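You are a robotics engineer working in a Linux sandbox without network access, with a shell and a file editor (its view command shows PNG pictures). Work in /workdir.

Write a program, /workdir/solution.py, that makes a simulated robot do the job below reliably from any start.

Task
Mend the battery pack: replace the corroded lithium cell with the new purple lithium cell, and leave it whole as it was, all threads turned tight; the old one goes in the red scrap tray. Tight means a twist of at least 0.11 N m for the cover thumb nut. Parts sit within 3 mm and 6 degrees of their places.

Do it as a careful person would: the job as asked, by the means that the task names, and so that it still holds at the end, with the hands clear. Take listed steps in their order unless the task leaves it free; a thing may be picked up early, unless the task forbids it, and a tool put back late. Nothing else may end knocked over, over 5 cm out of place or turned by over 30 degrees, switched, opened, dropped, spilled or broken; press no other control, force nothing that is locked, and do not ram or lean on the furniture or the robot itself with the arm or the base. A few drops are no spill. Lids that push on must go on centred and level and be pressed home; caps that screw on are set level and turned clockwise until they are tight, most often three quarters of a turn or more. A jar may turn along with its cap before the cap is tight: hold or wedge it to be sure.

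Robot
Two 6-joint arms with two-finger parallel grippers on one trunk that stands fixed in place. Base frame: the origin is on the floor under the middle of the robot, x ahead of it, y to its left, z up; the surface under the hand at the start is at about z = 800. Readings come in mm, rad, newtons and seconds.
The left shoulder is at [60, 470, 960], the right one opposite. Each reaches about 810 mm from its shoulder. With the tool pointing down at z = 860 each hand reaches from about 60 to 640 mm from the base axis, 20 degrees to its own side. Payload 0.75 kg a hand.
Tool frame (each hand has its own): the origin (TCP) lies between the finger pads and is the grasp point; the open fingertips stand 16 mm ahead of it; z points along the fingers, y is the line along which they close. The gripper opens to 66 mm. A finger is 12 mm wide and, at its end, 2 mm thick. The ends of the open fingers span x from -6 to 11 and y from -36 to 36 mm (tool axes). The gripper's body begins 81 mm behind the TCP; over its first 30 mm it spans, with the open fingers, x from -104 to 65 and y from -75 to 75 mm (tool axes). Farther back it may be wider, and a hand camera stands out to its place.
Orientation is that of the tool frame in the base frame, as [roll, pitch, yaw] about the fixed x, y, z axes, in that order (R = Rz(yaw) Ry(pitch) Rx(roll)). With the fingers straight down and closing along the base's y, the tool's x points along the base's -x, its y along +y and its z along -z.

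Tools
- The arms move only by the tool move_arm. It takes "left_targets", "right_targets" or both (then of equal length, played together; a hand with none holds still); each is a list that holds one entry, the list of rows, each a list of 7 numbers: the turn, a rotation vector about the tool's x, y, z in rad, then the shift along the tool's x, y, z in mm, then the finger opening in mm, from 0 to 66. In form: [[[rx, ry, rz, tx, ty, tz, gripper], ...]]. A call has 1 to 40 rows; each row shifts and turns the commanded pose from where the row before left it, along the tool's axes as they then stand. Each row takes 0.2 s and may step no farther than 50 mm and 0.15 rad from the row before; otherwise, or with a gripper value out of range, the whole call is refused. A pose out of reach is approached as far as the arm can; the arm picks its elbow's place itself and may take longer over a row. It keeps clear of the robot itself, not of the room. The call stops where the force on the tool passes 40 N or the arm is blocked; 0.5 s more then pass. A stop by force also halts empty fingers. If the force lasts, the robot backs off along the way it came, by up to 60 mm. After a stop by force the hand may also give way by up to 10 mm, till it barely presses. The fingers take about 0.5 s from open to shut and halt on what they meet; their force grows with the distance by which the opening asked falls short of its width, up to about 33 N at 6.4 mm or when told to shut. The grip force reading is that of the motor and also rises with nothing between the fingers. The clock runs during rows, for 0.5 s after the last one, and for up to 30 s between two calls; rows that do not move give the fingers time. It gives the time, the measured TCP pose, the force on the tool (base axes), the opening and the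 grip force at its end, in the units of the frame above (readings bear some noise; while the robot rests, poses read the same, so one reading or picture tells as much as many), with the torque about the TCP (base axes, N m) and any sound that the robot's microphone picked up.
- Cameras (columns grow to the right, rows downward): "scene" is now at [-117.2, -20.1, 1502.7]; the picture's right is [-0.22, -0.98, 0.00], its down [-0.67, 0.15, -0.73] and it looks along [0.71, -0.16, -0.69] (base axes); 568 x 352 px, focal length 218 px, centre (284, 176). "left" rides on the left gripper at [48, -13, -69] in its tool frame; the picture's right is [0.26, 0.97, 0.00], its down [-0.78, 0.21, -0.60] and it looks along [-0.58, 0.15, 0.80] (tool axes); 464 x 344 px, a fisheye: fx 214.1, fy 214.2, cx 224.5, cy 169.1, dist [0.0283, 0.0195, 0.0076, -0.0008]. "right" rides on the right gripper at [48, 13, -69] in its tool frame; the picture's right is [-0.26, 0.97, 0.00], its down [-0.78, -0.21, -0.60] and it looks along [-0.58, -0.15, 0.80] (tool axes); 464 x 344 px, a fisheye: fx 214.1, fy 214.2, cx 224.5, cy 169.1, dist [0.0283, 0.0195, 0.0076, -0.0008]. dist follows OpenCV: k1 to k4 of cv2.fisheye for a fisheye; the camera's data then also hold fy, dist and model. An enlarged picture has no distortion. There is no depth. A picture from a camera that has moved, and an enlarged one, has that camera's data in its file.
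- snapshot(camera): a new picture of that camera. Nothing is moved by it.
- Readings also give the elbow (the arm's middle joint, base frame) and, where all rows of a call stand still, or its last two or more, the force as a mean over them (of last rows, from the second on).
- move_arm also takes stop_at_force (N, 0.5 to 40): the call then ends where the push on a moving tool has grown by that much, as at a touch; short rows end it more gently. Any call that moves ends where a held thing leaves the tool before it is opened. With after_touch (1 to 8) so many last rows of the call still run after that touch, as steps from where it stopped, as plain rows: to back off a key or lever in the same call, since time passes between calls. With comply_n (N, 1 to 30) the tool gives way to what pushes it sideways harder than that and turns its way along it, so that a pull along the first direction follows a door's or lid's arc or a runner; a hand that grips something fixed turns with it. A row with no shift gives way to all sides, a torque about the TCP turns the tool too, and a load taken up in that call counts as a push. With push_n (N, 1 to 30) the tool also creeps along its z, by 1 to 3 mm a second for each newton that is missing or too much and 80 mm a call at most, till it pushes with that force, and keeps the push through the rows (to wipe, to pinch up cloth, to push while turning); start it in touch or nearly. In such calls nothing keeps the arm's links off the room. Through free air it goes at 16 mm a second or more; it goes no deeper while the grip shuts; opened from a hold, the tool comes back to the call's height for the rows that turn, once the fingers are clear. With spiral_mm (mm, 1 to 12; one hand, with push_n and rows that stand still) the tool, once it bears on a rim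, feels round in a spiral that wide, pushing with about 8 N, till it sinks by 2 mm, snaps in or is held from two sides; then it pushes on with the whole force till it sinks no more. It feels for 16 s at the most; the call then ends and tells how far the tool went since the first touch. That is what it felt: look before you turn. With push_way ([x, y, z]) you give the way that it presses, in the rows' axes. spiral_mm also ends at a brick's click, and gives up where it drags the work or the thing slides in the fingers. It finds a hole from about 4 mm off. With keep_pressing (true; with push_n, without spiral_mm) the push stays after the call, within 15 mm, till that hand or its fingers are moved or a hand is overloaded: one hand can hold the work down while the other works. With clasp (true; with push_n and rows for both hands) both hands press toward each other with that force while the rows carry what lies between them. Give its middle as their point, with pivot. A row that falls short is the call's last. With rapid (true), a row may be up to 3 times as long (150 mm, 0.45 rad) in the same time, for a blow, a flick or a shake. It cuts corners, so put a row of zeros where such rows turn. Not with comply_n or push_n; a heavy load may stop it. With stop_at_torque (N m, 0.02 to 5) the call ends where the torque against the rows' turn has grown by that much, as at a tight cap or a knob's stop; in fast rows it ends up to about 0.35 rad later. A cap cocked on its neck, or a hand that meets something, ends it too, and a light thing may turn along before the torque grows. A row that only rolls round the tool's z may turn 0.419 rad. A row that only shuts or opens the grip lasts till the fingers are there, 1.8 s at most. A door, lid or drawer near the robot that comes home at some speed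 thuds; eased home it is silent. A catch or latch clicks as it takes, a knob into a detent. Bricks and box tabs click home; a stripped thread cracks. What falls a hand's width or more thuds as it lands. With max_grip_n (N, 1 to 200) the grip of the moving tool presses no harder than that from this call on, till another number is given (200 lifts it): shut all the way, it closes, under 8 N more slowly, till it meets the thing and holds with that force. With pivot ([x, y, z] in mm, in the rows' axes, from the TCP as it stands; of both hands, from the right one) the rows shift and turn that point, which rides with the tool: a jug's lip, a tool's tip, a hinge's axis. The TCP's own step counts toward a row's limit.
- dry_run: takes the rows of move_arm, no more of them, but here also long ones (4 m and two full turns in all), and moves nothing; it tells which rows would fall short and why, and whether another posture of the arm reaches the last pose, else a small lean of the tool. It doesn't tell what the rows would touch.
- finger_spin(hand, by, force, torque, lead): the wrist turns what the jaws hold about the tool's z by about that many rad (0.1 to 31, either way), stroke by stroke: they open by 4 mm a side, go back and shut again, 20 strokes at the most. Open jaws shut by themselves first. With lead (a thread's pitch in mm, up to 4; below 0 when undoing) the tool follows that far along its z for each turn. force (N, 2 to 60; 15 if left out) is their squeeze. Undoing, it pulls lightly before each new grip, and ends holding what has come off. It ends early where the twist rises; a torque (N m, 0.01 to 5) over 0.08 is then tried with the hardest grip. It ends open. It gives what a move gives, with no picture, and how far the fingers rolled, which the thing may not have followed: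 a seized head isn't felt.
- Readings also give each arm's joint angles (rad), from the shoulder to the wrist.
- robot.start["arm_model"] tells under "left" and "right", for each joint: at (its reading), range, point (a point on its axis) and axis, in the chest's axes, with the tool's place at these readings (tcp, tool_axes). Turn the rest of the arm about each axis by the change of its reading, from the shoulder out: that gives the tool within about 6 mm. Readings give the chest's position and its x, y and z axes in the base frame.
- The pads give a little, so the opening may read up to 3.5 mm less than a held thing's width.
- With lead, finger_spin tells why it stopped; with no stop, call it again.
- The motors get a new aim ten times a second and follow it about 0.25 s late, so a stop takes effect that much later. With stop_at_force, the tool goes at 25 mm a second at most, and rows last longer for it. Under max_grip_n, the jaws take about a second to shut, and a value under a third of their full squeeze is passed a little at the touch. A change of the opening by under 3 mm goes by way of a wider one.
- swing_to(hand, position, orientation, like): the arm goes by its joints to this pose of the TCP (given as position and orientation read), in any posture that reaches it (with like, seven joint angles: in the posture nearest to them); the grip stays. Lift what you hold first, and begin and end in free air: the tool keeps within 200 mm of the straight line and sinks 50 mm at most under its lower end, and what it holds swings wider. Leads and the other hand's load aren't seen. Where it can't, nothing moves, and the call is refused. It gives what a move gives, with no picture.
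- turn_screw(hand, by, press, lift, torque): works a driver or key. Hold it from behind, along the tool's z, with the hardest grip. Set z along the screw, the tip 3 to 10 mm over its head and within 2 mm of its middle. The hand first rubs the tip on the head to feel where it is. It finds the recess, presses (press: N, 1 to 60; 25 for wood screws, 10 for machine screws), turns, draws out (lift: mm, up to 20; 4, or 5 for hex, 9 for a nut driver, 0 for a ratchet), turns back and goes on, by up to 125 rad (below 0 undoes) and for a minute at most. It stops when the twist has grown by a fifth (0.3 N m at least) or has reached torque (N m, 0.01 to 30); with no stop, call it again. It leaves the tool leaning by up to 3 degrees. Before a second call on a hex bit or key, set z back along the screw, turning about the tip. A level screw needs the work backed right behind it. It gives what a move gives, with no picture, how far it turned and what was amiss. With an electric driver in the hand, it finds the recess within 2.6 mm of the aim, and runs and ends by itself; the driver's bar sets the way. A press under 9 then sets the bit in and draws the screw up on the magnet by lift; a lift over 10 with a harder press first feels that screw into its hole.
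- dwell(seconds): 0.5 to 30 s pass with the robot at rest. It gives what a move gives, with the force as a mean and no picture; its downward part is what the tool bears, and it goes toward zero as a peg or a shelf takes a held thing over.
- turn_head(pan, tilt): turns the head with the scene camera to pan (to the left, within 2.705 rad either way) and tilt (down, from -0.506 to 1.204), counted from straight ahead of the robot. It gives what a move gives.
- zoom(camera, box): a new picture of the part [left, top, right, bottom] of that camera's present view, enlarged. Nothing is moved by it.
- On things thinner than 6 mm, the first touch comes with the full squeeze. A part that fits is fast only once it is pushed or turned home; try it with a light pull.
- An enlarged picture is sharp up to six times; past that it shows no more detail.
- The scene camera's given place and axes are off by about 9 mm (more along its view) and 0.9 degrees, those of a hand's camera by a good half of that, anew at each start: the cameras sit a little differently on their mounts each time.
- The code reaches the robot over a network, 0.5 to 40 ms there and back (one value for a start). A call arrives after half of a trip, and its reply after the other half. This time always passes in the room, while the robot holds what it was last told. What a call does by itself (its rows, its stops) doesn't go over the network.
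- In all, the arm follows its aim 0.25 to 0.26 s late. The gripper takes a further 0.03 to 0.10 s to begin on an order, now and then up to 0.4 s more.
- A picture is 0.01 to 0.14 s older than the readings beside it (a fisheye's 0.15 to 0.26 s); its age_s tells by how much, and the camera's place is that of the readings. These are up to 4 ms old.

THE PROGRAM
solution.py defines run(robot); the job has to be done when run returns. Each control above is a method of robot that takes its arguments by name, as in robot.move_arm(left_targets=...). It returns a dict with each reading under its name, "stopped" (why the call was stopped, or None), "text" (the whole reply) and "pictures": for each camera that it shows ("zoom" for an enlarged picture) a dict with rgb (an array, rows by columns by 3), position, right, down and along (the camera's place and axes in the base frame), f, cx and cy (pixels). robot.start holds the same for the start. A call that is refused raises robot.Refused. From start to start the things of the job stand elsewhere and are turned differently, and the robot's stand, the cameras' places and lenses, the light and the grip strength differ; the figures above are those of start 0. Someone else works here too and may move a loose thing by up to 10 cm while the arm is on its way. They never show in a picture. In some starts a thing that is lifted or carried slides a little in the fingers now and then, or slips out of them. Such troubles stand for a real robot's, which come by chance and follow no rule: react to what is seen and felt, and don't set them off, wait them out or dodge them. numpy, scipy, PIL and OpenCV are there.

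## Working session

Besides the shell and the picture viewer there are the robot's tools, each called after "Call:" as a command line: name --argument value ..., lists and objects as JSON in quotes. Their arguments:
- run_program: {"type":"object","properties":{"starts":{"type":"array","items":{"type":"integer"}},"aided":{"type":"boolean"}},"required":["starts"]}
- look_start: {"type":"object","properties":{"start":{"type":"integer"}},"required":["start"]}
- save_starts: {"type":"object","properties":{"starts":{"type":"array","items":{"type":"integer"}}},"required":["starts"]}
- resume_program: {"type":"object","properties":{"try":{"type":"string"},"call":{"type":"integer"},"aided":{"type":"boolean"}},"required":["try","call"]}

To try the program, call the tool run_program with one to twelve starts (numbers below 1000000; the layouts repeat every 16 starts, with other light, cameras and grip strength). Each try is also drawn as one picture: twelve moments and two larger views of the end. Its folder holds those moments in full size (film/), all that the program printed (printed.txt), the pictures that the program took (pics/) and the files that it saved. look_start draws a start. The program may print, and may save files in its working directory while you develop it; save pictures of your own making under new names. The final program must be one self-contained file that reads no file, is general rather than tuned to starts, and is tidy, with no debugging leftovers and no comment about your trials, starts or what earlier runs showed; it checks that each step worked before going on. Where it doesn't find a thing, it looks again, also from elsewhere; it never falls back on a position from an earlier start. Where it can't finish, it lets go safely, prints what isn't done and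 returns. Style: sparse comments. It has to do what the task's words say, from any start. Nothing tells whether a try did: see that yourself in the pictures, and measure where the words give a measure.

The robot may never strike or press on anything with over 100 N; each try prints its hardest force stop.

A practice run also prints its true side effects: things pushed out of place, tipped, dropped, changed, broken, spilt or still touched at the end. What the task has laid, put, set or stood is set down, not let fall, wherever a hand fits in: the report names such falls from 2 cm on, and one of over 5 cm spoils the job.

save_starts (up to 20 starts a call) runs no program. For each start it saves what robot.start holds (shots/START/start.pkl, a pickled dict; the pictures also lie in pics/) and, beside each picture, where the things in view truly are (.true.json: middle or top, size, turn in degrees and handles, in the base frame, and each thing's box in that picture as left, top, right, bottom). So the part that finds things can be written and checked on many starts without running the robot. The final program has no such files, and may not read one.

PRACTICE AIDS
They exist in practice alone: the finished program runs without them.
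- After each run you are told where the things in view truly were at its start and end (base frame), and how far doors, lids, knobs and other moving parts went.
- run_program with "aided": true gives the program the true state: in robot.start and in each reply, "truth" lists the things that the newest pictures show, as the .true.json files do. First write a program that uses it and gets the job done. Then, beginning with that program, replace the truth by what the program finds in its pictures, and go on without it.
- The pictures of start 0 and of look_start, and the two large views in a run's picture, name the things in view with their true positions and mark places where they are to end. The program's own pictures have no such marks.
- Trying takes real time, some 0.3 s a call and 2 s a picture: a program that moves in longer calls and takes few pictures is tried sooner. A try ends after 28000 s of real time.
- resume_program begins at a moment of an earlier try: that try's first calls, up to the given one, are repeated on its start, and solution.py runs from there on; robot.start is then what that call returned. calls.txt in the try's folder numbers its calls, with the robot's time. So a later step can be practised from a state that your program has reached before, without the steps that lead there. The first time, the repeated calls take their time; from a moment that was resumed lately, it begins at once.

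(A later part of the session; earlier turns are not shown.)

```bash
cd /workdir && cat src/a_core.py src/d_arm.py src/e_bench.py
```

```text
"""Replace the corroded cell of the battery pack."""
import copy
from functools import partial
from itertools import chain

import cv2
import numpy as np
from scipy.ndimage import binary_fill_holes, map_coordinates, maximum_filter1d
from scipy.spatial.transform import Rotation

UP = np.array([0.0, 0.0, 1.0])
JOINTS = [0, 1, 3, 4, 5, 6]


# ---------------------------------------------------------------- geometry

def rot(vector):
    return cv2.Rodrigues(np.asarray(vector, float))[0]


def rotvec(matrix):
    return Rotation.from_matrix(matrix).as_rotvec()


def yawed(angle):
    return rot([0, 0, angle])


def unit(v):
    return v / (np.linalg.norm(v, axis=-1, keepdims=True) + 1e-12)


def wrap(angle, period=2 * np.pi):
    return (angle + period / 2) % period - period / 2


def at(xy, z):
    return np.array([xy[0], xy[1], z], float)


def gap(a, b):
    return float(np.hypot(a[0] - b[0], a[1] - b[1]))


def heading(angle):
    return np.array([np.cos(angle), np.sin(angle), 0.0])


def fingers_down(yaw):
    """Tool axes with the fingers straight down; the camera trails behind heading(yaw)."""
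    return yawed(yaw) @ np.diag([-1.0, 1.0, -1.0])


class Pose:
    def __init__(self, p=(0, 0, 0), R=None):
        self.p = np.array(p, float)
        self.R = np.eye(3) if R is None else np.array(R, float)

    def __call__(self, points):
        return np.asarray(points, float) @ self.R.T + self.p

    def __mul__(self, other):
        return Pose(self(other.p), self.R @ other.R)

    def inv(self):
        return Pose(-self.p @ self.R, self.R.T)

    def moved(self, shift=(0, 0, 0), turn=(0, 0, 0)):
        return Pose(self.p + shift, rot(turn) @ self.R)

    @property
    def yaw(self):
        return float(np.arctan2(self.R[1, 0], self.R[0, 0]))

    @property
    def tilt(self):
        return float(np.arccos(np.clip(self.R[2, 2], -1, 1)))

    @property
    def lying(self):
        return self.tilt > 1.0


class Chain:
    """Kinematics of one arm."""

    def __init__(self, start, hand):
        model = start['arm_model'][hand]
        chest = Pose(start['chest position'], np.array(start['chest axes']).T)
        self.zero = np.array(model['at'])[JOINTS]
        self.range = np.array(model['range'])[JOINTS]
        self.points = chest(np.array(model['point'])[JOINTS])
        self.axes = unit(np.array(model['axis'])[JOINTS] @ chest.R.T)
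        self.tool = chest * Pose(model['tcp'], rot(rotvec(np.array(model['tool_axes']).T)))
        self.shoulder = self.points[1]

    def shifted(self, by):
        other = copy.copy(self)
        other.points, other.tool, other.shoulder = self.points + by, self.tool.moved(by), self.shoulder + by
        return other

    def forward(self, q):
        link, axes, points = Pose(), [], []
        for point, axis, angle in zip(self.points, self.axes, q - self.zero):
            axes.append(link.R @ axis)
            points.append(link(point))
            turn = rot(axis * angle)
            link = link * Pose(point - turn @ point, turn)
        tool, axes = link * self.tool, np.array(axes)
        return tool, np.vstack([np.cross(axes, tool.p - np.array(points)).T, axes.T])

    def inverse(self, pose, q):
        """Joint angles for the pose, followed up from q; None where there are none."""
        for _ in range(40):
            tool, jac = self.forward(q)
            x, y, z = tool.R.T
            twist = np.arctan2(y @ pose.R[:, 0], x @ pose.R[:, 0])
            error = np.r_[(pose.p - tool.p) / 300, np.cross(z, pose.R[:, 2]) + twist * z]
            if np.abs(error).max() < 1e-5:
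                return q
            jac[:3] /= 300
            step = np.linalg.solve(jac.T @ jac + 1e-5 * np.eye(6), jac.T @ error)
            q = q + step * min(1.0, 0.3 / np.abs(step[:5]).max(initial=1e-9))
            q[2] = max(q[2], 0.22)
        return None


def solve(residuals, x, spread, soft, rounds=3):
    """Robust Gauss-Newton steps; x is expected within 'spread' of zero."""
    for _ in range(rounds):
        r = residuals(x)
        jac = np.array([residuals(x + 1e-4 * step) - r for step in np.diag(spread)]).T * 1e4
        weighted = jac.T / (soft ** 2 + r ** 2)
        x = x - spread * np.linalg.solve(weighted @ jac + np.eye(len(x)), weighted @ r + x / spread)
    return x


# ---------------------------------------------------------------- the arms

class Failed(Exception):
    """A step did not work; it may on another attempt."""


class Dropped(Failed):
    """What the hand held has left it."""


class Arm:
    """One arm. Poses and joint angles are true ones: the readings with the calibration applied."""

    SLACK = np.array([3, 15, 5, 4, 5, 3]) * 1e-3
    SAG = np.array([0, 42, 24, 0, 0, 0]) * 1e-6
    GIVE = np.array([0, 7.5, 4.3, 0, 0, 0]) * 1e-6
    ROLL = 2.85

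    def __init__(self, robot, hand):
        self.robot, self.hand = robot, hand
        self.side = 1 if hand == 'left' else -1
        self.chain = self.model = Chain(robot.start, hand)
        self.offsets, self.trim = np.zeros(6), np.zeros(6)
        self.load, self.calibrated, self.failures = None, False, 0
        self.take(robot.start)
        self.aim, self.asked = None, 66.0
        self.white = white_of(robot.start['pictures'][hand])
        self.wide = View(robot.start['pictures'][hand])
        self.mount = self.reading.inv() * self.wide.eye

    def take(self, reply):
        def get(name):
            return np.array(reply[f'{self.hand}_{name}'], float)
        self.reading = Pose(get('position'), Rotation.from_euler('xyz', get('orientation')).as_matrix())
        rough = get('joint angles')[JOINTS]
        fine = self.model.inverse(self.reading, rough)
        self.read = rough if fine is None else fine
        self.opening, self.force, self.torque = float(get('opening')), get('ft_force'), get('wrist_torque')
        self.stopped = reply.get('stopped')
        if self.stopped:
            self.aim = None
        if self.load and self.opening < self.load.kind.width - 5:
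            raise Dropped(f'{self.load.name} left the fingers')

    @property
    def q(self):
        return self.read + self.offsets

    @property
    def pose(self):
        return self.chain.forward(self.q)[0]

    @property
    def handicap(self):
        """The cost of the calibration, while that is still to do."""
        return 0 if self.calibrated else 25 + 100 * self.failures

    def reach(self, pose, roll=None, spare=0.08):
        """Joint angles for a pose that keep 'spare' from the limits, or None. With 'roll', the wrist takes that."""
        if np.linalg.norm(pose([0, 0, -200]) - self.chain.shoulder) > 620 - 100 * spare:
            return None
        q = self.chain.inverse(pose, self.q)
        if q is None:
            return None
        q[5] = (wrap(q[5] - self.offsets[5]) if roll is None else roll) + self.offsets[5]
        left = np.ptp(self.chain.range, axis=1) / 2 - np.abs(q - self.offsets - self.chain.range.mean(1))
        return q if left.min() > 0.02 + spare and q[4] > 0.12 + 3 * spare else None

    def joints(self, pose, roll=None):
        q = self.reach(pose, roll, 0.0)
        if q is None:
            raise Failed('a place is out of reach')
        return q

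    def outward(self, place):
        return unit(at(place, 0) - at(self.chain.shoulder, 0))

    def stretch(self, places):
        """How far these places lie beyond the reach of the upright hand."""
        return np.linalg.norm(places[..., :2] - self.chain.shoulder[:2], axis=-1) - 570

    def upright(self, place):
        out = self.outward(place)
        return Pose(place, fingers_down(np.arctan2(out[1], out[0])))

    def facing(self, target, distance):
        """A pose that points at the target from this far, leaning no more than it must."""
        for lean in np.arange(0, 1.1, 0.08):
            pose = self.upright(target) * Pose(R=rot([0, -lean, 0])) * Pose(-UP * distance)
            if self.reach(pose.moved(UP * 15 + self.outward(target) * 8), 0.0) is not None:
                return pose
        raise Failed('a place is too far off to look at')

    def order(self, q, way=0.0, push=0.0):
        """The pose to command so that soft, sticking joints going this way end at q."""
        lever = self.chain.forward(q)[1][2]
        lead = self.SLACK * way + (self.SAG - self.GIVE * push) * lever
        return self.model.forward(q - self.offsets + self.trim + lead)[0]

    def send(self, rows):
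        self.take(self.robot.move_arm(**{self.hand + '_targets': [rows]}))

    def anchor(self):
        """Rows count from the last command, which is not known after a stop: gives a new one."""
        if self.aim is None:
            self.aim = self.reading
            self.swing(self.order(self.q))
            self.aim = self.aim or self.reading

    def follow(self, orders):
        self.anchor()
        rows = []
        for order in orders:
            step = self.aim.inv() * order
            turn = rotvec(step.R)
            count = int(max(np.linalg.norm(step.p) / 45, np.linalg.norm(turn) / 0.145)) + 1
            for k in range(count):
                shift = rot(turn * k / count).T @ step.p / count
                rows.append([*map(float, turn / count), *map(float, shift), self.asked])
            self.aim = order
        for first in range(0, len(rows), 40):
            self.send(rows[first:first + 40])
            if self.stopped:
                break

    def line(self, goal, step):
        """Poses and wrist angles on the straight way to these joint angles."""
        start = self.q
        a, b = (self.chain.forward(np.r_[q[:5], 0])[0] for q in (start, goal))
        turn = rotvec(b.R @ a.R.T)
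        whole = np.linalg.norm(turn) + abs(goal[5] - start[5])
        shares = np.linspace(0, 1, int(max(np.linalg.norm(b.p - a.p) / step, whole / 0.13)) + 2)
        rolls = start[5] + (goal[5] - start[5]) * shares
        return [(a.moved((b.p - a.p) * share, turn * share) * Pose(R=yawed(-roll * self.side)), roll)
                for share, roll in zip(shares, rolls)]

    def go(self, line):
        path = [self.q]
        for pose, roll in line:
            nearer = (pose.moved(-self.outward(pose.p) * back) for back in (0, 3, 8, 16, 32, 64))
            q = next((q for q in (self.chain.inverse(p, path[-1]) for p in nearer) if q is not None), path[-1])
            path.append(np.r_[q[:5], roll])
        ways = np.clip(np.diff(path, axis=0) * min(len(line), 6) / 0.004, -1, 1)
        self.follow([self.order(q, way) for q, way in zip(path[1:], ways)])

    def glide(self, goal, step=25.0):
        """Goes in a straight line to a pose or to joint angles."""
        self.go(self.line(self.joints(goal) if isinstance(goal, Pose) else goal, step)[1:])

    def lift(self, by, step=25.0):
        heights = np.linspace(0, by, int(abs(by) / step) + 2)[1:]
        self.go([(self.pose.moved(UP * z), self.q[5]) for z in heights])

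    def swing(self, order):
        angles = Rotation.from_matrix(order.R).as_euler('xyz')
        try:
            reply = self.robot.swing_to(hand=self.hand, position=order.p.tolist(), orientation=angles.tolist(),
                                        like=np.insert(self.read, 2, 0).tolist())
        except self.robot.Refused:
            log('REFUSED swing')  #dev
            self.follow([order])
        else:
            self.aim = order
            self.take(reply)

    def run_up(self, q):
        """The change of the joints from which they come down on q, each from one side."""
        jac = self.chain.forward(q)[1]
        back = np.linalg.solve(jac, np.r_[UP * 8, np.zeros(3)])
        back[[0, 3, 5]] = 0.005, -0.012 * np.sign(jac[:2, 0] @ jac[:2, 3]), 0.01
        return back

    def sink(self, q):
        self.swing(self.order(q, -np.sign(self.run_up(q))))

    def settle(self, goal, tolerance=0.5, tries=6):
        """Comes down on a pose till it is met; gives the miss."""
        q = self.joints(goal) if isinstance(goal, Pose) else goal
        goal, back, trim = self.chain.forward(q)[0], self.run_up(q), self.trim
        for attempt in range(tries):
            self.swing(self.order(q + back + np.sign(back) * 0.004, np.sign(back)))
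            self.sink(q)
            miss = goal.p - self.pose.p
            if np.linalg.norm(miss) > 9 or attempt and miss[2] < -2:
                self.trim = trim
                break
            self.trim = self.trim + np.clip(q - self.q, -0.02, 0.02) * (0.9 if attempt == 0 else 0.6)
            if np.hypot(*miss[:2]) < tolerance and abs(miss[2]) < 1 + tolerance:
                break
        return miss

    def press(self, force):
        """Holds the place, bearing down with about this force."""
        self.follow([self.order(self.q, 0.0, force)])

    def roll(self, by):
        """Turns the wrist alone; positive is clockwise seen from above."""
        self.anchor()
        count = int(abs(by) / 0.41) + 1
        self.aim = self.aim * Pose(R=yawed(by))
        self.send([[0, 0, float(by / count), 0, 0, 0, self.asked]] * count + self.pause(min(count, 2)))

    def twist(self):
        """The clockwise torque of the wrist, as a mean of readings."""
        readings = [self.torque[2]]
        for _ in range(2):
            self.send(self.pause(1))
            readings.append(self.torque[2])
        return float(np.mean(readings))

    def pause(self, count):
        return [[0, 0, 0, 0, 0, 0, self.asked]] * count

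    def roll_to(self, angle):
        self.roll((self.read[5] - angle) * self.side)

    def jaws(self, opening, width=None):
        """Opens the fingers, or shuts them on a thing of this width; tells whether they got there."""
        self.asked = float(opening)
        for _ in range(3):
            self.send(self.pause(1))
            if abs(self.opening - (width or opening)) < 3.3:
                return True
        return False

    def look(self, points=None, margin=14):
        """A picture from the hand's camera, enlarged round these points if any are given."""
        for _ in range(4):
            before = self.read
            self.send(self.pause(1))
            if np.abs(self.read - before).max() < 0.004:
                break
        self.wide.eye = self.pose * self.mount
        picture = None
        if points is not None:
            box = self.wide.box(points, margin)
            if (box[2:] - box[:2]).max() < 300:
                picture = self.robot.zoom(camera=self.hand, box=box.tolist())['pictures']['zoom']
        view = View(picture or self.robot.snapshot(camera=self.hand)['pictures'][self.hand], self.white)
        view.read, view.opening = self.read, self.opening
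        self.place_view(view)
        return view

    def place_view(self, view):
        view.tool = self.chain.forward(view.read + self.offsets)[0]
        view.eye = view.tool * self.mount
        view.hidden = view.shadow([view.tool(finger(side, view.opening, 70)) for side in (1, -1)], 4)

    def calibrate(self, views, kind, guess):
        """Finds the joints' offsets and the camera's mount from views of one thing; gives its pose."""
        spread = np.r_[0.02, 0.02, 0.02, 0.06, 0.06, 0.08, [5.0] * 3, [0.01] * 3, 30, 30, 1, 0.2]
        mount, x = self.mount, np.zeros(16)

        def unpack(x):
            return x[:6], mount.moved(x[6:9], x[9:12]), guess.moved(x[12:15], UP * x[15])

        def misses(x):
            offsets, camera, pose = unpack(x)
            back = pose.inv()
            return np.concatenate([t.misses(back * self.chain.forward(t.view.read + offsets)[0] * camera)
                                   for t in on_thing] + [t.misses(camera) for t in on_fingers])

        for reach in (18, 11, 5, 2.5, 1.3):
            on_thing, on_fingers = [], []
            for view in views:
                pose = unpack(x)[2]
                if reach == 18:
                    pose = search(view, kind.colour(view), kind.hull, pose, 60, 0.3)[0]
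                on_thing.append(Trace(view, kind.parts[:1 if reach > 3 else 2], pose, min(reach, 12)))
                tips = [Part(finger(side, view.opening), 'dark', 30, keep=lambda p: p[:, 2] > -8) for side in (1, -1)]
                on_fingers.append(Trace(view, tips, view.tool, reach, hidden=False))
            if reach == 18:
                x = solve(misses, x, spread, 40)
            x = solve(misses, x, spread, reach * 0.55)
            self.offsets, self.mount, pose = unpack(x)
            for view in views:
                self.place_view(view)
        self.last_fit = x, misses(x), on_thing, on_fingers  #dev

        def share(traces, eye):
            return sum((np.abs(t.misses(eye(t))) < 1.2).sum() for t in traces) / max(1, sum(t.expected for t in traces))

        self.calibrated = (share(on_thing, lambda t: pose.inv() * t.view.eye) > 0.6
                           and share(on_fingers, lambda t: self.mount) > 0.3)
        log('calibration shares', share(on_thing, lambda t: pose.inv() * t.view.eye), share(on_fingers, lambda t: self.mount))  #dev
        if not self.calibrated:
            self.offsets, self.mount, self.failures = np.zeros(6), mount, self.failures + 1
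            raise Failed('the hand camera did not show what was expected')
        return pose


# ---------------------------------------------------------------- the bench

class Bench:
    """Where the bench is clear, from a picture of the scene camera."""

    STEP = 4.0
    CORNER = np.array([140.0, -480.0])
    GRID = CORNER + STEP * np.moveaxis(np.mgrid[:150, :260], 0, -1)
    CLUTTER = 45.0

    def __init__(self, view, things, before=None):
        pixels = view.pixels(np.dstack([self.GRID, np.full(self.GRID.shape[:2], BENCH)]))
        grey = cv2.GaussianBlur(view.rgb.min(2), (0, 0), 1.2)
        slope = np.hypot(*np.gradient(grey)) / (grey + 20)
        plain = (slope < 0.022) & (view.hsv[1] < 0.2) & (grey > 70)
        labels = cv2.connectedComponents(plain.astype(np.uint8), connectivity=4)[1]
        bench = labels == 1 + np.bincount(labels[plain], grey[plain] ** 2)[1:].argmax()
        bench = cv2.dilate(bench.astype(np.uint8), np.ones((3, 3)))
        self.clear = (sample(bench, pixels, 0) > 0) & view.inside(pixels)
        self.behind = {t: sample(view.shadow([t.pose(t.kind.body)], 9), pixels, 0) > 0 for t in things}
        self.unseen = np.any([np.zeros_like(self.clear), *self.behind.values()], axis=0)
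        self.ever = self.clear | self.unseen | (before.ever if before else False)

    def open(self, points):
        """Whether these places are on the part of the bench that is not always cluttered."""
        return self.read(cv2.dilate(self.ever.astype(np.uint8), np.ones((3, 3))), points) > 0

    def read(self, grid, points):
        return map_coordinates(grid, np.moveaxis((points[..., :2] - self.CORNER) / self.STEP, -1, 0),
                               order=0, mode='nearest')

    def footprint(self, thing):
        corners = (thing.pose(thing.kind.body)[:, 1::-1] - self.CORNER[::-1]) / self.STEP
        hull = cv2.convexHull(np.round(corners).astype(np.int32))
        return cv2.fillConvexPoly(np.zeros(self.clear.shape, np.uint8), hull, 1) > 0

    def heights(self, things, margin):
        """How high things stand at each place, or within 'margin' of it."""
        grid = np.where(self.clear | self.unseen, 0, self.CLUTTER).astype(np.float32)
        grid = cv2.morphologyEx(grid, cv2.MORPH_OPEN, np.ones((3, 3)))
        for thing in things:
            grid = np.maximum(grid, self.footprint(thing) * np.float32(thing.top - BENCH))
        size = 2 * int(margin / self.STEP) + 1
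        return cv2.dilate(grid, cv2.getStructuringElement(cv2.MORPH_ELLIPSE, (size, size))) + BENCH

    def room(self, things, leaving):
        """The distance from each place to the nearest thing or edge, once 'leaving' has left."""
        free = self.clear
        if leaving in self.behind:
            close = cv2.dilate(self.footprint(leaving).astype(np.uint8), np.ones((9, 9))) > 0
            free = free | self.behind[leaving] & close
        for thing in things:
            free = free & ~self.footprint(thing)
        return cv2.distanceTransform(free.astype(np.uint8), cv2.DIST_L2, 5) * self.STEP
```

```bash
cd /workdir && cat src/b_vision.py src/c_shapes.py
```

```text
# ---------------------------------------------------------------- pictures

LAYERS = {
    'orange': lambda r, g, b: r - b,
    'red': lambda r, g, b: r - (g + b) / 2,
    'blue': lambda r, g, b: np.maximum(b - r, 0),
    'purple': lambda r, g, b: (r + b) / 2 - g,
    'dark': lambda r, g, b: -r,
    'tan': lambda r, g, b: np.clip(200 * (g - b) / (g + 25), 0, 22),
    'brass': lambda r, g, b: 200 * (g - 0.55 * r - 0.45 * b) / (g + 25),
}


def white_of(picture):
    """The bench's colour in a picture that shows much of it."""
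    pixels = np.asarray(picture['rgb'], float).reshape(-1, 3)
    low, high = np.percentile(pixels.sum(1), [82, 96])
    return np.median(pixels[(pixels.sum(1) >= low) & (pixels.sum(1) <= high)], axis=0)


class View:
    """A picture, scaled so that the bench reads 200, with its lens and the camera's pose 'eye'."""

    def __init__(self, picture, white=None):
        white = white_of(picture) if white is None else white
        self.rgb = (np.asarray(picture['rgb']) * (200 / white)).astype(np.float32)
        self.focal = np.array([picture['f'], picture.get('fy', picture['f'])], float)
        self.centre = np.array([picture['cx'], picture['cy']], float) - 0.3
        self.dist = picture['dist'] if picture.get('model') == 'fisheye' else None
        axes = np.array([picture[k] for k in ('right', 'down', 'along')], float).T
        self.eye = Pose(picture['position'], rot(rotvec(axes)))
        self.hidden = np.zeros(self.rgb.shape[:2], np.uint8)
        self.smooth = cv2.GaussianBlur(self.rgb, (0, 0), 0.7)
        self.hsv = np.moveaxis(cv2.cvtColor(self.smooth, cv2.COLOR_RGB2HSV), -1, 0)

    def lens(self, local):
        x, y, z = np.moveaxis(local, -1, 0)
        if self.dist is None:
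            scale = 1 / np.maximum(z, 1.0)
        else:
            radius = np.hypot(x, y) + 1e-9
            angle = np.minimum(np.arctan2(radius, z), 1.6)
            scale = angle * np.polyval([*self.dist[::-1], 1], angle ** 2) / radius
        return self.centre + self.focal * np.stack([x * scale, y * scale], -1)

    def pixels(self, points):
        return self.lens((points - self.eye.p) @ self.eye.R)

    def scale(self, point):
        """Pixels a millimetre at this point."""
        return self.focal[0] / np.linalg.norm(point - self.eye.p, axis=-1)

    def inside(self, pixels, margin=1):
        size = np.array(self.rgb.shape[1::-1])
        return ((pixels >= margin) & (pixels <= size - 1 - margin)).all(-1)

    def box(self, points, margin=0):
        size = np.array(self.rgb.shape[1::-1])
        pixels = np.clip(self.pixels(points), 0, size)
        return np.r_[np.maximum(pixels.min(0) - margin, 0), np.minimum(pixels.max(0) + margin, size)].astype(int)

    def layer(self, name):
        return LAYERS[name.lstrip('-')](*np.moveaxis(self.smooth, -1, 0)) * (-1 if name[0] == '-' else 1)

    def tint(self, low, high, saturation):
        hue, strength, value = self.hsv
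        return ((hue - low) % 360 < high - low) & (strength > saturation) & (value > 30)

    def shadow(self, shapes, margin=0):
        """Mask of what these convex shapes (base frame) cover in the picture."""
        mask = np.zeros_like(self.hidden)
        for corners in shapes:
            pixels = np.clip(outline(self, self.eye, corners, 10)[1], -9000, 9000)
            cv2.fillPoly(mask, [np.round(pixels * 4).astype(np.int32)], 1, shift=2)
        return cv2.dilate(mask, np.ones((2 * margin + 1,) * 2, np.uint8))


def sample(image, pixels, order=1):
    return map_coordinates(image, [pixels[..., 1], pixels[..., 0]], order=order, mode='nearest')


def outline(view, eye, corners, spacing=6.0):
    """Points on the outline of a convex shape as seen from 'eye', their pixels and outward normals."""
    local = (corners - eye.p) @ eye.R
    towards = unit(unit(local).mean(0))
    side = unit(np.cross([0, 1, 0.01], towards))
    flat = local @ np.array([side, np.cross(towards, side)]).T / np.maximum(local @ towards, 1e-3)[:, None]
    first = cv2.convexHull((flat * 1000).astype(np.float32), returnPoints=False).ravel()
    second = np.roll(first, -1)
    seen = view.lens(local)
    lengths = np.clip(np.linalg.norm(seen[second] - seen[first], axis=1), 1e-6, 1500)
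    ends = np.cumsum(lengths)
    count = max(16, ends[-1] // spacing)
    marks = np.arange(0.5, count) * ends[-1] / count
    edge = np.searchsorted(ends, marks)
    runs = (local[second] - local[first])[edge]
    mixed = local[second][edge] - runs * ((ends[edge] - marks) / lengths[edge])[:, None]
    pixels = view.lens(mixed)
    along = unit(view.lens(mixed + unit(runs) * 0.1) - pixels)
    return eye(mixed), pixels, np.stack([along[:, 1], -along[:, 0]], -1)


def find_edges(view, layer, pixels, normals, reach, contrast):
    """Along each normal, the place where the layer falls most steeply."""
    steps = np.arange(-reach - 2, reach + 2.01, 0.5)
    across = pixels[:, None] + steps[None, :, None] * normals[:, None]
    values = sample(view.layer(layer), across)
    light = np.clip(sample(view.hsv[2], across).max(1) / 220, 0.3, 1)
    fall = values[:, :-8] - values[:, 8:]
    best = fall.argmax(1)
    rows = np.arange(len(best))[:, None]
    window = best[:, None] + np.arange(8)
    slope = np.maximum(values[rows, window] - values[rows, window + 1], 0) ** 2
    shift = (slope * (steps[window] + 0.25)).sum(1) / (slope.sum(1) + 1e-9)
    return pixels + shift[:, None] * normals, fall.max(1) > max(contrast - 6, 0) * light + 6


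class Part:
    """A convex shape whose outline shows in one layer, save where 'screens' hide it."""

    def __init__(self, corners, layer, contrast, screens=(), keep=None, reach=99, spacing=6.0):
        self.corners, self.layer, self.contrast = corners, layer, contrast
        self.screens, self.keep, self.reach, self.spacing = screens, keep, reach, spacing


class Trace:
    """The edges found in a view within 'reach' mm of the outline of a body at this pose."""

    def __init__(self, view, parts, pose, reach, hidden=True):
        self.view, self.expected = view, 0
        rows = []
        for part in parts:
            points, pixels, normals = outline(view, pose.inv() * view.eye, part.corners, part.spacing)
            scale = view.scale(pose(points))
            span = np.clip(min(reach, part.reach) * np.median(scale), 2, 40)
            mask = view.shadow([pose(s) for s in part.screens], 2) | view.hidden * hidden
            found, good = find_edges(view, part.layer, pixels, normals, span, part.contrast)
            due = view.inside(pixels, 2) & (sample(mask, pixels, 0) == 0)
            if part.keep:
                due &= part.keep(points)
            self.expected += due.sum()
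            good &= due & view.inside(found, 2) & (sample(mask, found, 0) == 0)
            rows.append(np.hstack([points, found, normals / np.maximum(scale / 2.5, 1)[:, None]])[good])
        self.points, self.found, self.normals = np.hsplit(np.vstack(rows), [3, 5])

    def misses(self, eye):
        """Distances from the edges, in pixels of at least 0.4 mm, for a camera at 'eye' in the body's frame."""
        return ((self.view.lens((self.points - eye.p) @ eye.R) - self.found) * self.normals).sum(1)


def fit(views, parts, pose, spread, reaches=(7, 3.5, 2, 1.2), about=(0, 0, 0)):
    """The pose at which the outlines match best, and the share of them that do.

    'spread' is how far off the given pose may be: along its x, y, z and round them, at its point 'about'."""
    def shifted(x):
        return pose * Pose(x[:3] + about, rot(x[3:])) * Pose(about).inv()

    def misses(x):
        back = shifted(x).inv()
        return np.concatenate([t.misses(back * t.view.eye) for t in traces])

    x = np.zeros(6)
    for reach in reaches:
        traces = [Trace(view, parts, shifted(x), reach) for view in views]
        x = solve(misses, x, np.array(spread, float), reach * 0.6)
    return shifted(x), (np.abs(misses(x)) < 1.5).sum() / max(12, sum(t.expected for t in traces))


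def refit(view, parts, pose, spread, about=(0, 0, 0)):
    """Like fit, for a body that most likely has not moved, but may have by up to 18 mm."""
    searches = (7, 3.5, 2, 1.2), (2, 1.5, 1.2), (18, 12, 7, 3.5, 2, 1.2)
    return max((fit([view], parts, pose, spread, reaches, about) for reaches in searches), key=lambda f: f[1])


def match(view, mask, shape, shifts):
    """For each shift of a shape: the share of the mask just inside its outline less that outside."""
    corners = shifts[:, None] + shape
    compass = np.array([heading(a)[:2] for a in np.arange(12) * np.pi / 6])
    rim = np.take_along_axis(corners, (view.pixels(corners) @ compass.T).argmax(1)[..., None], 1)
    run = np.roll(rim, -1, 1) - rim
    marks = view.pixels(rim[:, :, None] + run[:, :, None] * np.array([1, 3, 5])[:, None] / 6)
    along = marks[:, :, 2:] - marks[:, :, :1]
    out = unit(along[..., ::-1] * [1, -1]) * np.maximum(3 * view.scale(corners.mean(1)), 1.5)[:, None, None, None]
    inner, outer = marks - out, marks + out
    core = (marks + marks.mean((1, 2), keepdims=True)) / 2
    length = np.linalg.norm(along, axis=-1) * np.ones(3)
    image = np.where(view.hidden, np.nan, cv2.GaussianBlur(mask.astype(np.float32), (0, 0), 1.0))
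    gain = 0.7 * sample(image, inner, 0) + 0.3 * sample(image, core, 0) - sample(image, outer, 0)
    weight = length * (view.inside(inner) & view.inside(outer) & np.isfinite(gain))
    whole = length.sum((1, 2)) + 1e-9
    return (np.nan_to_num(gain) * weight).sum((1, 2)) / np.maximum(weight.sum((1, 2)), 0.5 * whole)


def search(view, mask, hull, pose, radius, swing=0.0, step=4.0, allowed=None):
    """The best match for a shape within 'radius' of this pose and within 'swing' of its yaw."""
    ticks = np.arange(-(radius // step), radius // step + 1) * step
    shifts = np.stack(np.meshgrid(ticks, ticks, [0.0]), -1).reshape(-1, 3)
    middle = pose(hull).mean(0)
    if allowed:
        shifts = shifts[allowed(middle + shifts)]
    centres = view.pixels(middle + shifts)
    size = int(np.median(np.ptp(hull, axis=0)) * view.scale(pose.p)) + 2
    filled, seen = (sample(cv2.blur(image.astype(np.float32), (size, size)), centres, 0)
                    for image in (mask | (view.hidden > 0), mask))
    shifts = shifts[(filled > 0.22) & (seen > 0.05) & view.inside(centres, -size // 3)]
    if not len(shifts):
        return pose, 0.0
    lever = np.linalg.norm((pose(hull) - middle)[:, :2], axis=1).max()
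    best, found = -1.0, pose
    for angle in np.linspace(-swing, swing, 2 * int(np.ceil(swing * lever / step / 1.5)) + 1):
        turned = Pose(middle, yawed(angle)) * pose.moved(-middle)
        scores = match(view, mask, turned(hull), shifts) - np.linalg.norm(shifts, axis=1) / 4000
        if scores.max() > best:
            best, found = scores.max(), turned.moved(shifts[scores.argmax()])
    return found, best


# ---------------------------------------------------------------- the things, in mm

def block(length, width, low, high):
    return np.array([[x * length / 2, y * width / 2, z] for x in (1, -1) for y in (1, -1) for z in (low, high)])


def rounded_box(length, width, low, high, radius, domed=True):
    corners = []
    for sx, sy in ((1, 1), (-1, 1), (-1, -1), (1, -1)):
        middle = np.array([sx * (length / 2 - radius), sy * (width / 2 - radius), 0])
        for angle in np.linspace(0, np.pi / 2, 4):
            out = heading(angle) * [sx, sy, 0] * radius
            corners.append(middle + out + UP * low)
            for rise in np.linspace(0, np.pi / 2, 5) if domed else [0]:
                corners.append(middle + out * np.cos(rise) + UP * (high - radius * (domed - np.sin(rise))))
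    return np.unique(np.round(corners, 4), axis=0)


def drum(x, radius, *heights, sides=32):
    return np.array([heading(a) * radius + [x, 0, z] for a in np.arange(sides) * 2 * np.pi / sides for z in heights])


def finger(side, opening, length=30):
    y = opening / 2 + 0.1
    tip = [[x, y + t, TIP] for x in (8.39, -1.24) for t in (0, 1.62)]
    back = TIP - length
    root = [[8.39 + 0.2 * length, y, back], [-1.24 - 0.35 * length, y, back],
            [8.39 + 0.2 * length, y + 1.62 + 0.43 * length, back],
            [-1.24 - 0.2 * length, y + 1.62 + 0.43 * length, back]]
    return np.array(tip + root) * [1, side, 1]


def hand_points(opening):
    """Points on the fingers, and on the camera and the gripper's body."""
    fingers = [finger(side, opening, length) for side in (1, -1) for length in (20, 45, 70)]
    camera = np.mgrid[28:73:22, -36:37:18, -85:-49:35].reshape(3, -1).T
    body = np.mgrid[-104:66:21, -75:76:25, -111:-80:30].reshape(3, -1).T
    return np.vstack(fingers), np.vstack([camera, body])


def orange(view):
    return view.tint(20, 41, 0.5)


def brass(view):
    return view.tint(36, 62, 0.35)


def red(view):
    return view.tint(-12, 12, 0.45)


def blue(view):
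    return binary_fill_holes(view.tint(205, 240, 0.3))


def purple(view):
    return view.tint(255, 300, 0.22)


def corroded(view):
    return view.tint(10, 130, 0.09)


def dark(view):
    return (view.hsv[2] < 95) | blue(view) | purple(view) | corroded(view)


class Kind:
    """What a thing looks like and how it is held. Its frame lies in the middle of its foot.

    'body' is the room it takes and 'hull' the part of it that has the colour. 'parts' are the outlines
    that show as it stands on the bench; others may show while it is held, lying or perched on the pack.
    'tips' is the height of the fingertips in a grip from above and 'width' what they close on."""

    def __init__(self, body, colour, parts, hull=None, held=None, lying=None, perched=None, tips=0.0, width=0.0):
        self.body, self.colour, self.parts, self.tips, self.width = body, colour, parts, tips, width
        self.hull = body if hull is None else hull
        self.held, self.lying, self.perched = held or parts, lying, perched or parts
        self.size = np.ptp(body, axis=0)
        self.round = lying is not None
        self.points = np.mgrid[-0.5:0.5:9j, -0.5:0.5:4j, 0:1:3j].reshape(3, -1).T * self.size
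        self.toppled = Pose([-self.size[2] / 2, 0, self.size[0] / 2], rot([0, np.pi / 2, 0]))


BENCH = 800.0
TIP = 16.0
STUD = 47.0
PITCH = 24.0
CELL_FOOT, COVER_FOOT, BOARD_FOOT, COVER_TOP, STUD_TOP = 6.0, 42.0, 71.0, 89.0, 98.0

SHELL = rounded_box(122, 45.9, 43, COVER_TOP, 2.08)
BASE = rounded_box(121.4, 45.5, 2, 42.5, 1.5)
PLATE = block(108, 32, 1, 2)
CAN = block(27, 17, 2, 15)
STUDS = [drum(x, 3, 42, STUD_TOP + 1, sides=8) for x in (STUD, -STUD)]
NUTS = [drum(x, 10, COVER_TOP, 110, sides=12) for x in (STUD, -STUD)]
CELLS = [drum(x, 10, 42, 72, sides=12) for x in (PITCH, 0, -PITCH)]
SHELL_PART = Part(SHELL, 'orange', 30, NUTS)
BOARD_PART = Part(PLATE, 'blue', 25, [CAN])
STUD_PART = Part(np.vstack([drum(0, 2, -9, -2.5), drum(0, 1.2, 0)]), '-orange', 25,
                 keep=lambda p: p[:, 2] > -4, spacing=2)

PACK = Kind(block(122, 46, 0, 100), orange,
            [SHELL_PART, Part(BASE, 'dark', 15, [SHELL], lambda p: p[:, 2] < 38, reach=2)],
            block(122, 46, COVER_FOOT, COVER_TOP), [SHELL_PART], tips=58, width=46)
COVERED = Kind(PACK.body, orange, PACK.parts, PACK.hull, PACK.held, tips=24, width=46)
BOARDED = Kind(block(122, 46, 0, STUD_TOP), dark,
               [Part(PLATE + UP * BOARD_FOOT, 'blue', 25, [CAN + UP * BOARD_FOOT] + STUDS),
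                Part(BASE, 'dark', 25, [block(110, 34, 70, 75)] + CELLS + STUDS)],
               np.vstack([block(122, 46, 0, 42), block(108, 32, 73, 73)[::2]]), tips=24, width=46)
BARE = Kind(BOARDED.body, dark, [Part(BASE, 'dark', 25, CELLS + STUDS)], block(122, 46, 0, 42), tips=24, width=46)
COVER = Kind(block(122, 46, 0, 47), orange, [Part(SHELL - UP * COVER_FOOT, 'orange', 30)],
             held=[Part(SHELL - UP * COVER_FOOT, 'orange', 30)]
             + [Part(drum(x, 2.5, 47), '-orange', 25, reach=2, spacing=2) for x in (STUD, -STUD)],
             tips=22, width=46)
BOARD = Kind(block(108, 32, 0, 14), blue, [BOARD_PART], PLATE,
             [BOARD_PART] + [Part(drum(x, 2.5, 2), '-blue', 20, reach=2, spacing=2) for x in (STUD, -STUD)],
             tips=5, width=16)
KNURL, COLLAR = drum(0, 8.9, 3.2, 10.8), drum(0, 5.2, 0.2, 3.2)
BORE_PART = Part(drum(0, 2.23, 11), '-brass', 8, reach=2, spacing=2)
NUT = Kind(drum(0, 9, 0, 11, sides=8), brass,
           [Part(drum(0, 8.9, 0.5, 10.5), 'orange', 20, keep=lambda p: p[:, 2] > 6, spacing=4),
            Part(drum(0, 2.23, 11), '-orange', 20, reach=2, spacing=2)],
           held=[Part(drum(0, 8.9, 10.5), 'brass', 8, keep=lambda p: p[:, 0] > -2), BORE_PART],
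           lying=[Part(KNURL, 'brass', 8, [COLLAR], spacing=4), Part(COLLAR, 'brass', 8, [KNURL], spacing=2)],
           perched=[Part(drum(0, 8.9, 10.5), 'brass', 8), BORE_PART], tips=2, width=17)
WRAP = drum(0, 9, 0.3, 64)
WRAP_PART = Part(WRAP, 'purple', 6, spacing=4)
TERMINAL_PART = Part(drum(0, 5.55, 64.3), '-purple', 10, reach=3, spacing=3)
CELL = Kind(drum(0, 9, 0, 65, sides=8), purple, [WRAP_PART, TERMINAL_PART],
            held=[Part(WRAP, 'purple', 6, keep=lambda p: abs(p[:, 2] - 47) > 15, spacing=4), TERMINAL_PART],
            lying=[WRAP_PART], perched=[TERMINAL_PART], tips=45, width=18)
OLD_CELL = Kind(CELL.body, corroded, [Part(drum(0, 5.3, 65), 'red', 20, spacing=2)],
                lying=[Part(WRAP, 'tan', 9, spacing=4)], tips=45, width=18)
BASIN = np.vstack([rounded_box(99.7, 84.7, 23, 24, 8, False), rounded_box(92, 77, 1, 1, 8, False)])
TRAY = Kind(block(100, 85, 0, 25), red, [Part(BASIN, 'red', 25)])


class Thing:
    """A loose thing. While it is 'fitted', it sits at 'seat' in the pack; 'grip' is its pose in a hand."""

    def __init__(self, name, kind, seat=None):
        self.name, self.kind, self.seat = name, kind, seat
        self.pose = self.grip = self.doubted = None
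        self.fitted, self.fallen = seat is not None, False

    @property
    def middle(self):
        return self.pose(UP * self.kind.size[2] / 2)

    @property
    def top(self):
        return self.pose(self.kind.body)[:, 2].max()
```

```bash
cd /workdir && cat off.py devlib.py pecks.py build.sh; ls runs | tail -20
```

```text
# offline helpers: load a run's checkpoint and its pictures
import os,sys,glob,json,pickle,time
_cwd=os.getcwd(); os.chdir('/tmp')
exec(''.join(open(f).read() for f in sorted(glob.glob('/workdir/src/[a-g]_*.py')))+open('/workdir/devlib.py').read())
os.chdir(_cwd)
class _S: t=0; n=0
SPY[0]=_S()
def state(run,k):
    job=Up(open('/workdir/runs/%s/%s.pkl'%(run,k if isinstance(k,str) else 'state%d'%k),'rb')).load()[0]
    for a in job.arms: a.__dict__.setdefault('failures',0)
    return job
def pic(run,sk):
    ref=cv2.imread(glob.glob('/workdir/runs/%s/%s*.jpg'%(run,sk))[0],0).astype(float); best=(-1,None)
    for f in glob.glob('/workdir/runs/%s/pics/*.png'%run):
        im=cv2.imread(f,0)
        if im.shape==ref.shape: best=max(best,(np.corrcoef(im.ravel()[::7],ref.ravel()[::7])[0,1],f))
    d=json.load(open(best[1][:-4]+'.json')); d['rgb']=cv2.imread(best[1])[:,:,::-1].copy(); return d
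def inhand(arm,d,opening):
    v=View(d,arm.white); v.tool=Pose(); v.eye=arm.mount; v.opening=opening
    v.hidden=v.shadow([finger(s,opening,70) for s in (1,-1)],4); return v
def draw(view,bodies,traces=()):
    im=np.clip(view.rgb,0,255).astype(np.uint8).copy()
    im[view.hidden>0]=im[view.hidden>0]//2+np.array([0,0,60],np.uint8)
    for corners in bodies:
        for p in outline(view,view.eye,corners)[1]: cv2.circle(im,tuple(np.round(p).astype(int)),0,(0,255,255),-1)
    for t in traces:
        for p in t.found: cv2.circle(im,tuple(np.round(p).astype(int)),1,(255,255,0),-1)
    return im[:,:,::-1]

def pics(run):
    out=[]
    for f in sorted(glob.glob('/workdir/runs/%s/pics/*.json'%run)):
        if 'true' in f: continue
        d=json.load(open(f)); d['file']=f[:-5]+'.png'; out.append(d)
    return out
def loadpic(d):
    d=dict(d); d['rgb']=cv2.imread(d['file'])[:,:,::-1].copy(); return d
class Rec: pass
def fits(run,caller=None,name=None):
    P_=pics(run); keys=np.array([[*d['position'],d['f'],d['cx']] for d in P_])
    with open('/workdir/runs/%s/fits.pkl'%run,'rb') as f:
        while True:
            try: n,c,vs,pl,pose,spread,reaches,res,share=pickle.load(f)
            except EOFError: return
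            if caller and c not in caller or name and pl not in name: continue
            r=Rec(); r.n,r.caller,r.name,r.parts,r.pose,r.spread,r.reaches,r.result,r.share=n,c,pl,eval(pl),Pose(*pose),spread,reaches,Pose(*res),share
            r.views=[]
            for key,white,p,R,hid,op,tool in vs:
                d=np.abs(keys-key[:5]).sum(1); c=[loadpic(P_[i]) for i in np.where(d<d.min()+.3)[0]]
                v=View(min(c,key=lambda p:abs(int(p['rgb'].astype(np.int64).sum())-key[5])) if len(key)>5 else c[-1],white); v.eye=Pose(p,R); v.hidden=cv2.imdecode(hid,0); v.opening=op
                if tool: v.tool=Pose(*tool)
                r.views.append(v)
            yield r

# ---- dev
import pickle, time, os, traceback
np.set_printoptions(precision=2, suppress=True, linewidth=200)
LOG=open('log.txt','w'); SPY=[None]; N=[0]
def log(*a): print('%6.1f #%d'%(SPY[0].t,SPY[0].n),*a,file=LOG); LOG.flush()
def sketch(view,name,bodies,traces=()):
    im=np.clip(view.rgb,0,255).astype(np.uint8).copy()
    for corners in bodies:
        for p in outline(view,view.eye,corners)[1]: cv2.circle(im,tuple(np.round(np.clip(p,-999,999)).astype(int)),0,(0,255,255),-1)
    N[0]+=1; cv2.imwrite('k%04d_%03d_%s.jpg'%(SPY[0].n,N[0],name),im[:,:,::-1])
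class Spy:
    def __init__(s,r): s._r=r; s.truth=r.start.get('truth'); s.last=r.start; s.t=r.start.get('t',0); s.n=0; s.start=r.start; s.Refused=r.Refused; SPY[0]=s
    def __getattr__(s,n):
        f=getattr(s._r,n)
        def g(**k):
            s.n+=1
            try: r=f(**k)
            except s.Refused as e: log('      REFUSED',n,e); raise
            s.truth=r.get('truth') or s.truth; s.last=r; s.t=r.get('t',s.t)
            if 'pictures' not in r or not r['pictures']:
                ex=[l for l in r['text'].split('\n') if not l.startswith(('left_','right_','t:','chest','head','stops so far')) and l.strip() and 'joints allow' not in l]
                if ex or r['stopped']: log('      NOTE',n,r['stopped'],str(ex)[:300])
            return r
        return g
    def things(s,*names): return [(t['name'][-9:],t.get('centre'),t.get('yaw'),t.get('tilt')) for t in s.truth or [] if any(n in t['name'] for n in names)]
def P(p): return '%s yaw %.1f'%(p.p.round(1),np.degrees(p.yaw))+(' tilt %.1f'%np.degrees(p.tilt) if p.tilt>.01 else '')
KINDS=dict(PACK=PACK,COVERED=COVERED,BOARDED=BOARDED,BARE=BARE,COVER=COVER,BOARD=BOARD,NUT=NUT,CELL=CELL,OLD_CELL=OLD_CELL,TRAY=TRAY)
CLASSES={c.__name__:c for c in (Pose,Chain,View,Thing,Arm,Bench,Job)}
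def _new(name): return CLASSES[name].__new__(CLASSES[name])
class Pk(pickle.Pickler):
    def persistent_id(s,o):
        if isinstance(o,Spy): return 'robot'
        if isinstance(o,Kind): return [k for k in KINDS if KINDS[k] is o][0]
        if isinstance(o,type) and o.__name__ in CLASSES and CLASSES[o.__name__] is o: return 'class '+o.__name__
class Up(pickle.Unpickler):
    def persistent_load(s,p): return SPY[0] if p=='robot' else CLASSES[p[6:]] if p.startswith('class ') else KINDS[p]
def checkpoint(job,k):
    log('CHECKPOINT',k,'call',SPY[0].n,'cpu %.0f'%time.process_time(),SPY[0].things('case','lithium','contact','cover'))
    for a in job.arms:
        a.last_fit=None; a.wide.rgb=a.wide.rgb[...,:1].astype(np.uint8); a.wide.smooth=a.wide.hsv=None
    with open('state%d.pkl'%k,'wb') as f: Pk(f,2).dump((job,SPY[0].n))
_vinit=View.__init__
def _vi(s,picture,white=None):
    s.white=white_of(picture) if white is None else white
    s.key=(*np.round(picture['position'],1),round(picture['f'],1),round(picture['cx'],1),int(np.asarray(picture['rgb'],np.int64).sum())); _vinit(s,picture,s.white)
View.__init__=_vi
_fit=fit
def partlist(parts):
    for k,K in KINDS.items():
        if parts is K.parts: return k+'.parts'
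        if parts is K.held: return k+'.held'
        if parts is K.lying: return k+'.lying'
        if parts is K.perched: return k+'.perched'
    return '[STUD_PART]'
def fit(views,parts,pose,spread,*reaches,**kw):
    r=_fit(views,parts,pose,spread,*reaches,**kw)
    if getattr(SPY[0],'n',0):
        vs=[(v.key,v.white,v.eye.p,v.eye.R,cv2.imencode('.png',v.hidden)[1],getattr(v,'opening',None),(v.tool.p,v.tool.R) if hasattr(v,'tool') else None) for v in views]
        with open('fits.pkl','ab') as f: pickle.dump((SPY[0].n,[s.name for s in traceback.extract_stack()[:-1] if s.name[0]!='<' and s.name not in ('refit','match_up')][-1],vs,partlist(parts),(pose.p,pose.R),list(spread),reaches,(r[0].p,r[0].R),r[1]),f)
    return r
RESUME=None
def run(robot):
    robot=Spy(robot)
    try:
        if RESUME:
            job,robot.n=Up(open('/workdir/runs/%s/%s.pkl'%(RESUME[0],RESUME[2] if RESUME[2:] else 'state%d'%RESUME[1]),'rb')).load()
            for a in job.arms: a.__dict__.setdefault("failures",0)
            if RESUME[2:]: job.attempt('resumed',job.recover)
            main(job,RESUME[1])
        else: main(Job(robot),0)
    except Exception: log(traceback.format_exc()); raise
    log('END',robot.things('case','lithium','contact','cover'))
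def main(job,k): job.do(k)
import re,sys,glob,numpy as np
np.set_printoptions(precision=1,suppress=True,linewidth=200,sign=' ')
V=lambda s:np.array([float(x) for x in s.split()])
for r in sorted(sum((glob.glob('/workdir/runs/%s*'%a) for a in sys.argv[1:]),[])):
    on=False; row=None
    for l in open(r+'/log.txt',errors='ignore'):
        s=l.split(None,2)[2] if len(l.split())>2 else ''
        if s.startswith('=='): on='tightening' in s; nut=s.split()[-1]; n=0
        if not on: continue
        b=re.findall(r'\[(.*?)\]',s)
        if s.startswith('sight') and 'nut' in s: z=V(b[0])[2]-800
        if s.startswith('regard'): reg=V(b[-1])
        if s.startswith('in hand'): hand=V(b[0])
        if s.startswith('stud'): stud,nud=V(b[0]),V(b[2])
        if s.startswith('peck'):
            n+=1
            if n<4: print('\n',r[-11:],nut,'z%4.1f'%z,'reg',reg,'hand',hand,'nudge',nud[:2],'dz%4.1f'%V(b[0])[2],'depth',s.split('depth')[1].split()[0],'drift',V(b[1]),end=' ')
        if s.startswith('nut height'): print('H',V(b[0]),'%.1f'%hand[2],end=' ')
        if s.startswith('run z') and float(s.split()[6])>36 and n: print('runz',s.split()[2],end=''); n=0
print()
# usage: build.sh [extra.py] ; dev build
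cd /workdir; cat src/[a-g]_*.py devlib.py $1 > solution.py; python3 -m py_compile solution.py
034_start48
035_start48
036_start48
036_start50
036_start52
036_start56
037_start49
037_start51
037_start53
037_start72
038_start53
039_start53
040_start54
040_start55
040_start57
040_start58
040_start59
040_start60
040_start67
040_start88
```

```bash
cd /workdir && python3 pecks.py 036 037 040 | cut -c1-260
```

```text
 037_start49 1 z 0.6 reg [-1.   0.2 18.4] hand [-1.1  0.3 18.6] nudge [ 0.  0.] dz-0.2 depth 5.8 drift [ 0.3 -0.1] H [-1.7 -0.3  2.9] 18.9 runz 4.9
 037_start49 2 z-0.3 reg [-1.3  0.5 19.4] hand [-1.2  0.5 19.4] nudge [ 0.  0.] dz 0.2 depth 7.0 drift [ 0.5 -0.3] H [ 0.7  0.8  1.7] 19.1 runz 4.8
 040_start54 1 z-1.6 reg [-3.   0.6 21.2] hand [-2.5  0.5 20.5] nudge [ 0.  0.] dz-0.1 depth 4.6 drift [ 0.4 -0.9] H [-0.3 -1.3  4.9] 19.9 runz 9.0
 040_start55 1 z-1.0 reg [-1.3  0.4 18.3] hand [-1.5  0.4 20.9] nudge [ 0.  0.] dz-0.4 depth 2.7 drift [ 0.2 -0.7] 
 040_start55 1 z-1.0 reg [-1.3  0.4 18.3] hand [-1.7  0.5 21.1] nudge [ 0.  0.] dz 1.3 depth 2.9 drift [-0.2 -1.1] 
 040_start55 1 z-1.0 reg [-1.3  0.4 18.3] hand [-1.8  0.5 21.2] nudge [-1. -0.] dz-0.6 depth 2.8 drift [ 0.8 -1. ] H [-2.1 -0.9  1.7] 18.3 runz 3.3
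 040_start55 2 z-0.4 reg [-1.8  0.5 19.5] hand [-1.5  0.5 19.1] nudge [ 0.  0.] dz 0.2 depth 7.3 drift [ 0.1 -1.2] H [ 1.1 -0.7  1.6] 18.9 runz 4.3
 040_start57 1 z 1.0 reg [  0.8   0.1  17.4] hand [  0.7   0.1  17.5] nudge [ 0.  0.] dz-0.1 depth 5.4 drift [-0.1 -0.1] H [-1.3  0.9  3.7] 17.8 runz 5.0
 040_start57 2 z 0.1 reg [-1.2  0.2 17.4] hand [-1.1  0.2 17.4] nudge [ 0.  0.] dz 0.2 depth 6.0 drift [ 1.   0.1] H [ 0.5  0.8  2.5] 17.2 runz 4.0
 040_start58 1 z-0.6 reg [-2.6  0.4 18.8] hand [-2.6  0.4 18.6] nudge [ 0.  0.] dz 0.8 depth 2.1 drift [ 1.  -2.1] 
 040_start58 1 z-0.6 reg [-2.6  0.4 18.8] hand [-2.5  0.4 18.5] nudge [ 0.  0.] dz 0.5 depth 6.8 drift [ 0.1  0.3] H [-2.3 -1.   1.9] 18.4 runz 3.7
 040_start58 2 z-0.2 reg [-0.9 -0.  16.7] hand [-1.  -0.  16.8] nudge [ 0.  0.] dz-0.3 depth 5.3 drift [-0.  -0.6] H [-0.3 -1.   2.7] 17.2 runz 4.1
 040_start59 1 z-1.2 reg [-2.3  0.8 20.8] hand [-1.9  0.8 20.6] nudge [ 0.  0.] dz-0.3 depth 3.5 drift [ 0.5 -0.9] 
 040_start59 1 z-1.2 reg [-2.3  0.8 20.8] hand [-1.6  0.7 20.1] nudge [ 0.  0.] dz 0.1 depth 3.0 drift [ 0.3 -1.1] 
 040_start59 1 z-1.2 reg [-2.3  0.8 20.8] hand [-1.4  0.7 19.8] nudge [-0.9 -0.3] dz-0.1 depth 7.3 drift [-0.7  0.6] H [-2.4 -1.   1.3] 19.6 runz 4.3
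 040_start59 2 z-0.2 reg [-0.9  0.5 19. ] hand [-0.7  0.5 18.7] nudge [ 0.  0.] dz-0.1 depth 6.9 drift [ 0.1 -0.2] H [ 1.   0.3  1.5] 18.6 runz 4.5
 040_start60 1 z-0.4 reg [-4.6  0.4 18.9] hand [-4.3  0.3 18.6] nudge [ 0.  0.] dz-0.3 depth 7.3 drift [ 0.4 -1.1] H [-0.6 -0.9  1.6] 18.3 runz 4.2
 040_start60 2 z-0.7 reg [-0.8  0.6 18.9] hand [-0.6  0.5 18.6] nudge [ 0.  0.] dz-0.1 depth 2.4 drift [ 1.2 -0.8] 
 040_start60 2 z-0.7 reg [-0.8  0.6 18.9] hand [-0.4  0.5 18.5] nudge [ 0.  0.] dz 0.0 depth 2.1 drift [ 0.1 -1.3] 
 040_start60 2 z-0.7 reg [-0.8  0.6 18.9] hand [-0.3  0.5 18.3] nudge [-1.   0.3] dz 0.2 depth 6.8 drift [ 0.8  0.3] H [ 0.6 -0.3  1.6] 18.2 runz 3.9
 040_start67 1 z-0.6 reg [-0.1  0.2 17.8] hand [-0.4  0.2 18.1] nudge [ 0.  0.] dz 0.2 depth 5.9 drift [-0.2  0.2] H [-1.8 -1.2  2.5] 18.4 runz 4.2
 040_start67 2 z-1.0 reg [-5.1  0.6 20.1] hand [-4.7  0.5 19.8] nudge [ 0.  0.] dz 0.1 depth 3.8 drift [ 1.   0.1] H [ 1.4 -0.7  0.5] 19.2 runz 4.2
 040_start88 1 z-0.4 reg [-2.5  1.1 18.8] hand [-2.1  1.  18.3] nudge [ 0.  0.] dz 0.6 depth 4.5 drift [ 0.7  0.1] H [ 0.9 -0.3  4.9] 17.7 runz 6.8
 040_start88 1 z-0.9 reg [-2.   0.9 20.2] hand [-1.6  0.8 19.9] nudge [ 0.  0.] dz 0.1 depth 8.2 drift [-0.7 -1.5] H [-3.1 -0.8  0.5] 19.4 runz 4.1
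 040_start88 2 z-0.5 reg [-0.3  0.5 17.7] hand [-0.1  0.5 17.6] nudge [ 0.  0.] dz-1.1 depth 6.4 drift [ 1.   0.3] H [ 0.2  1.   1.7] 17.5 runz 3.1
```

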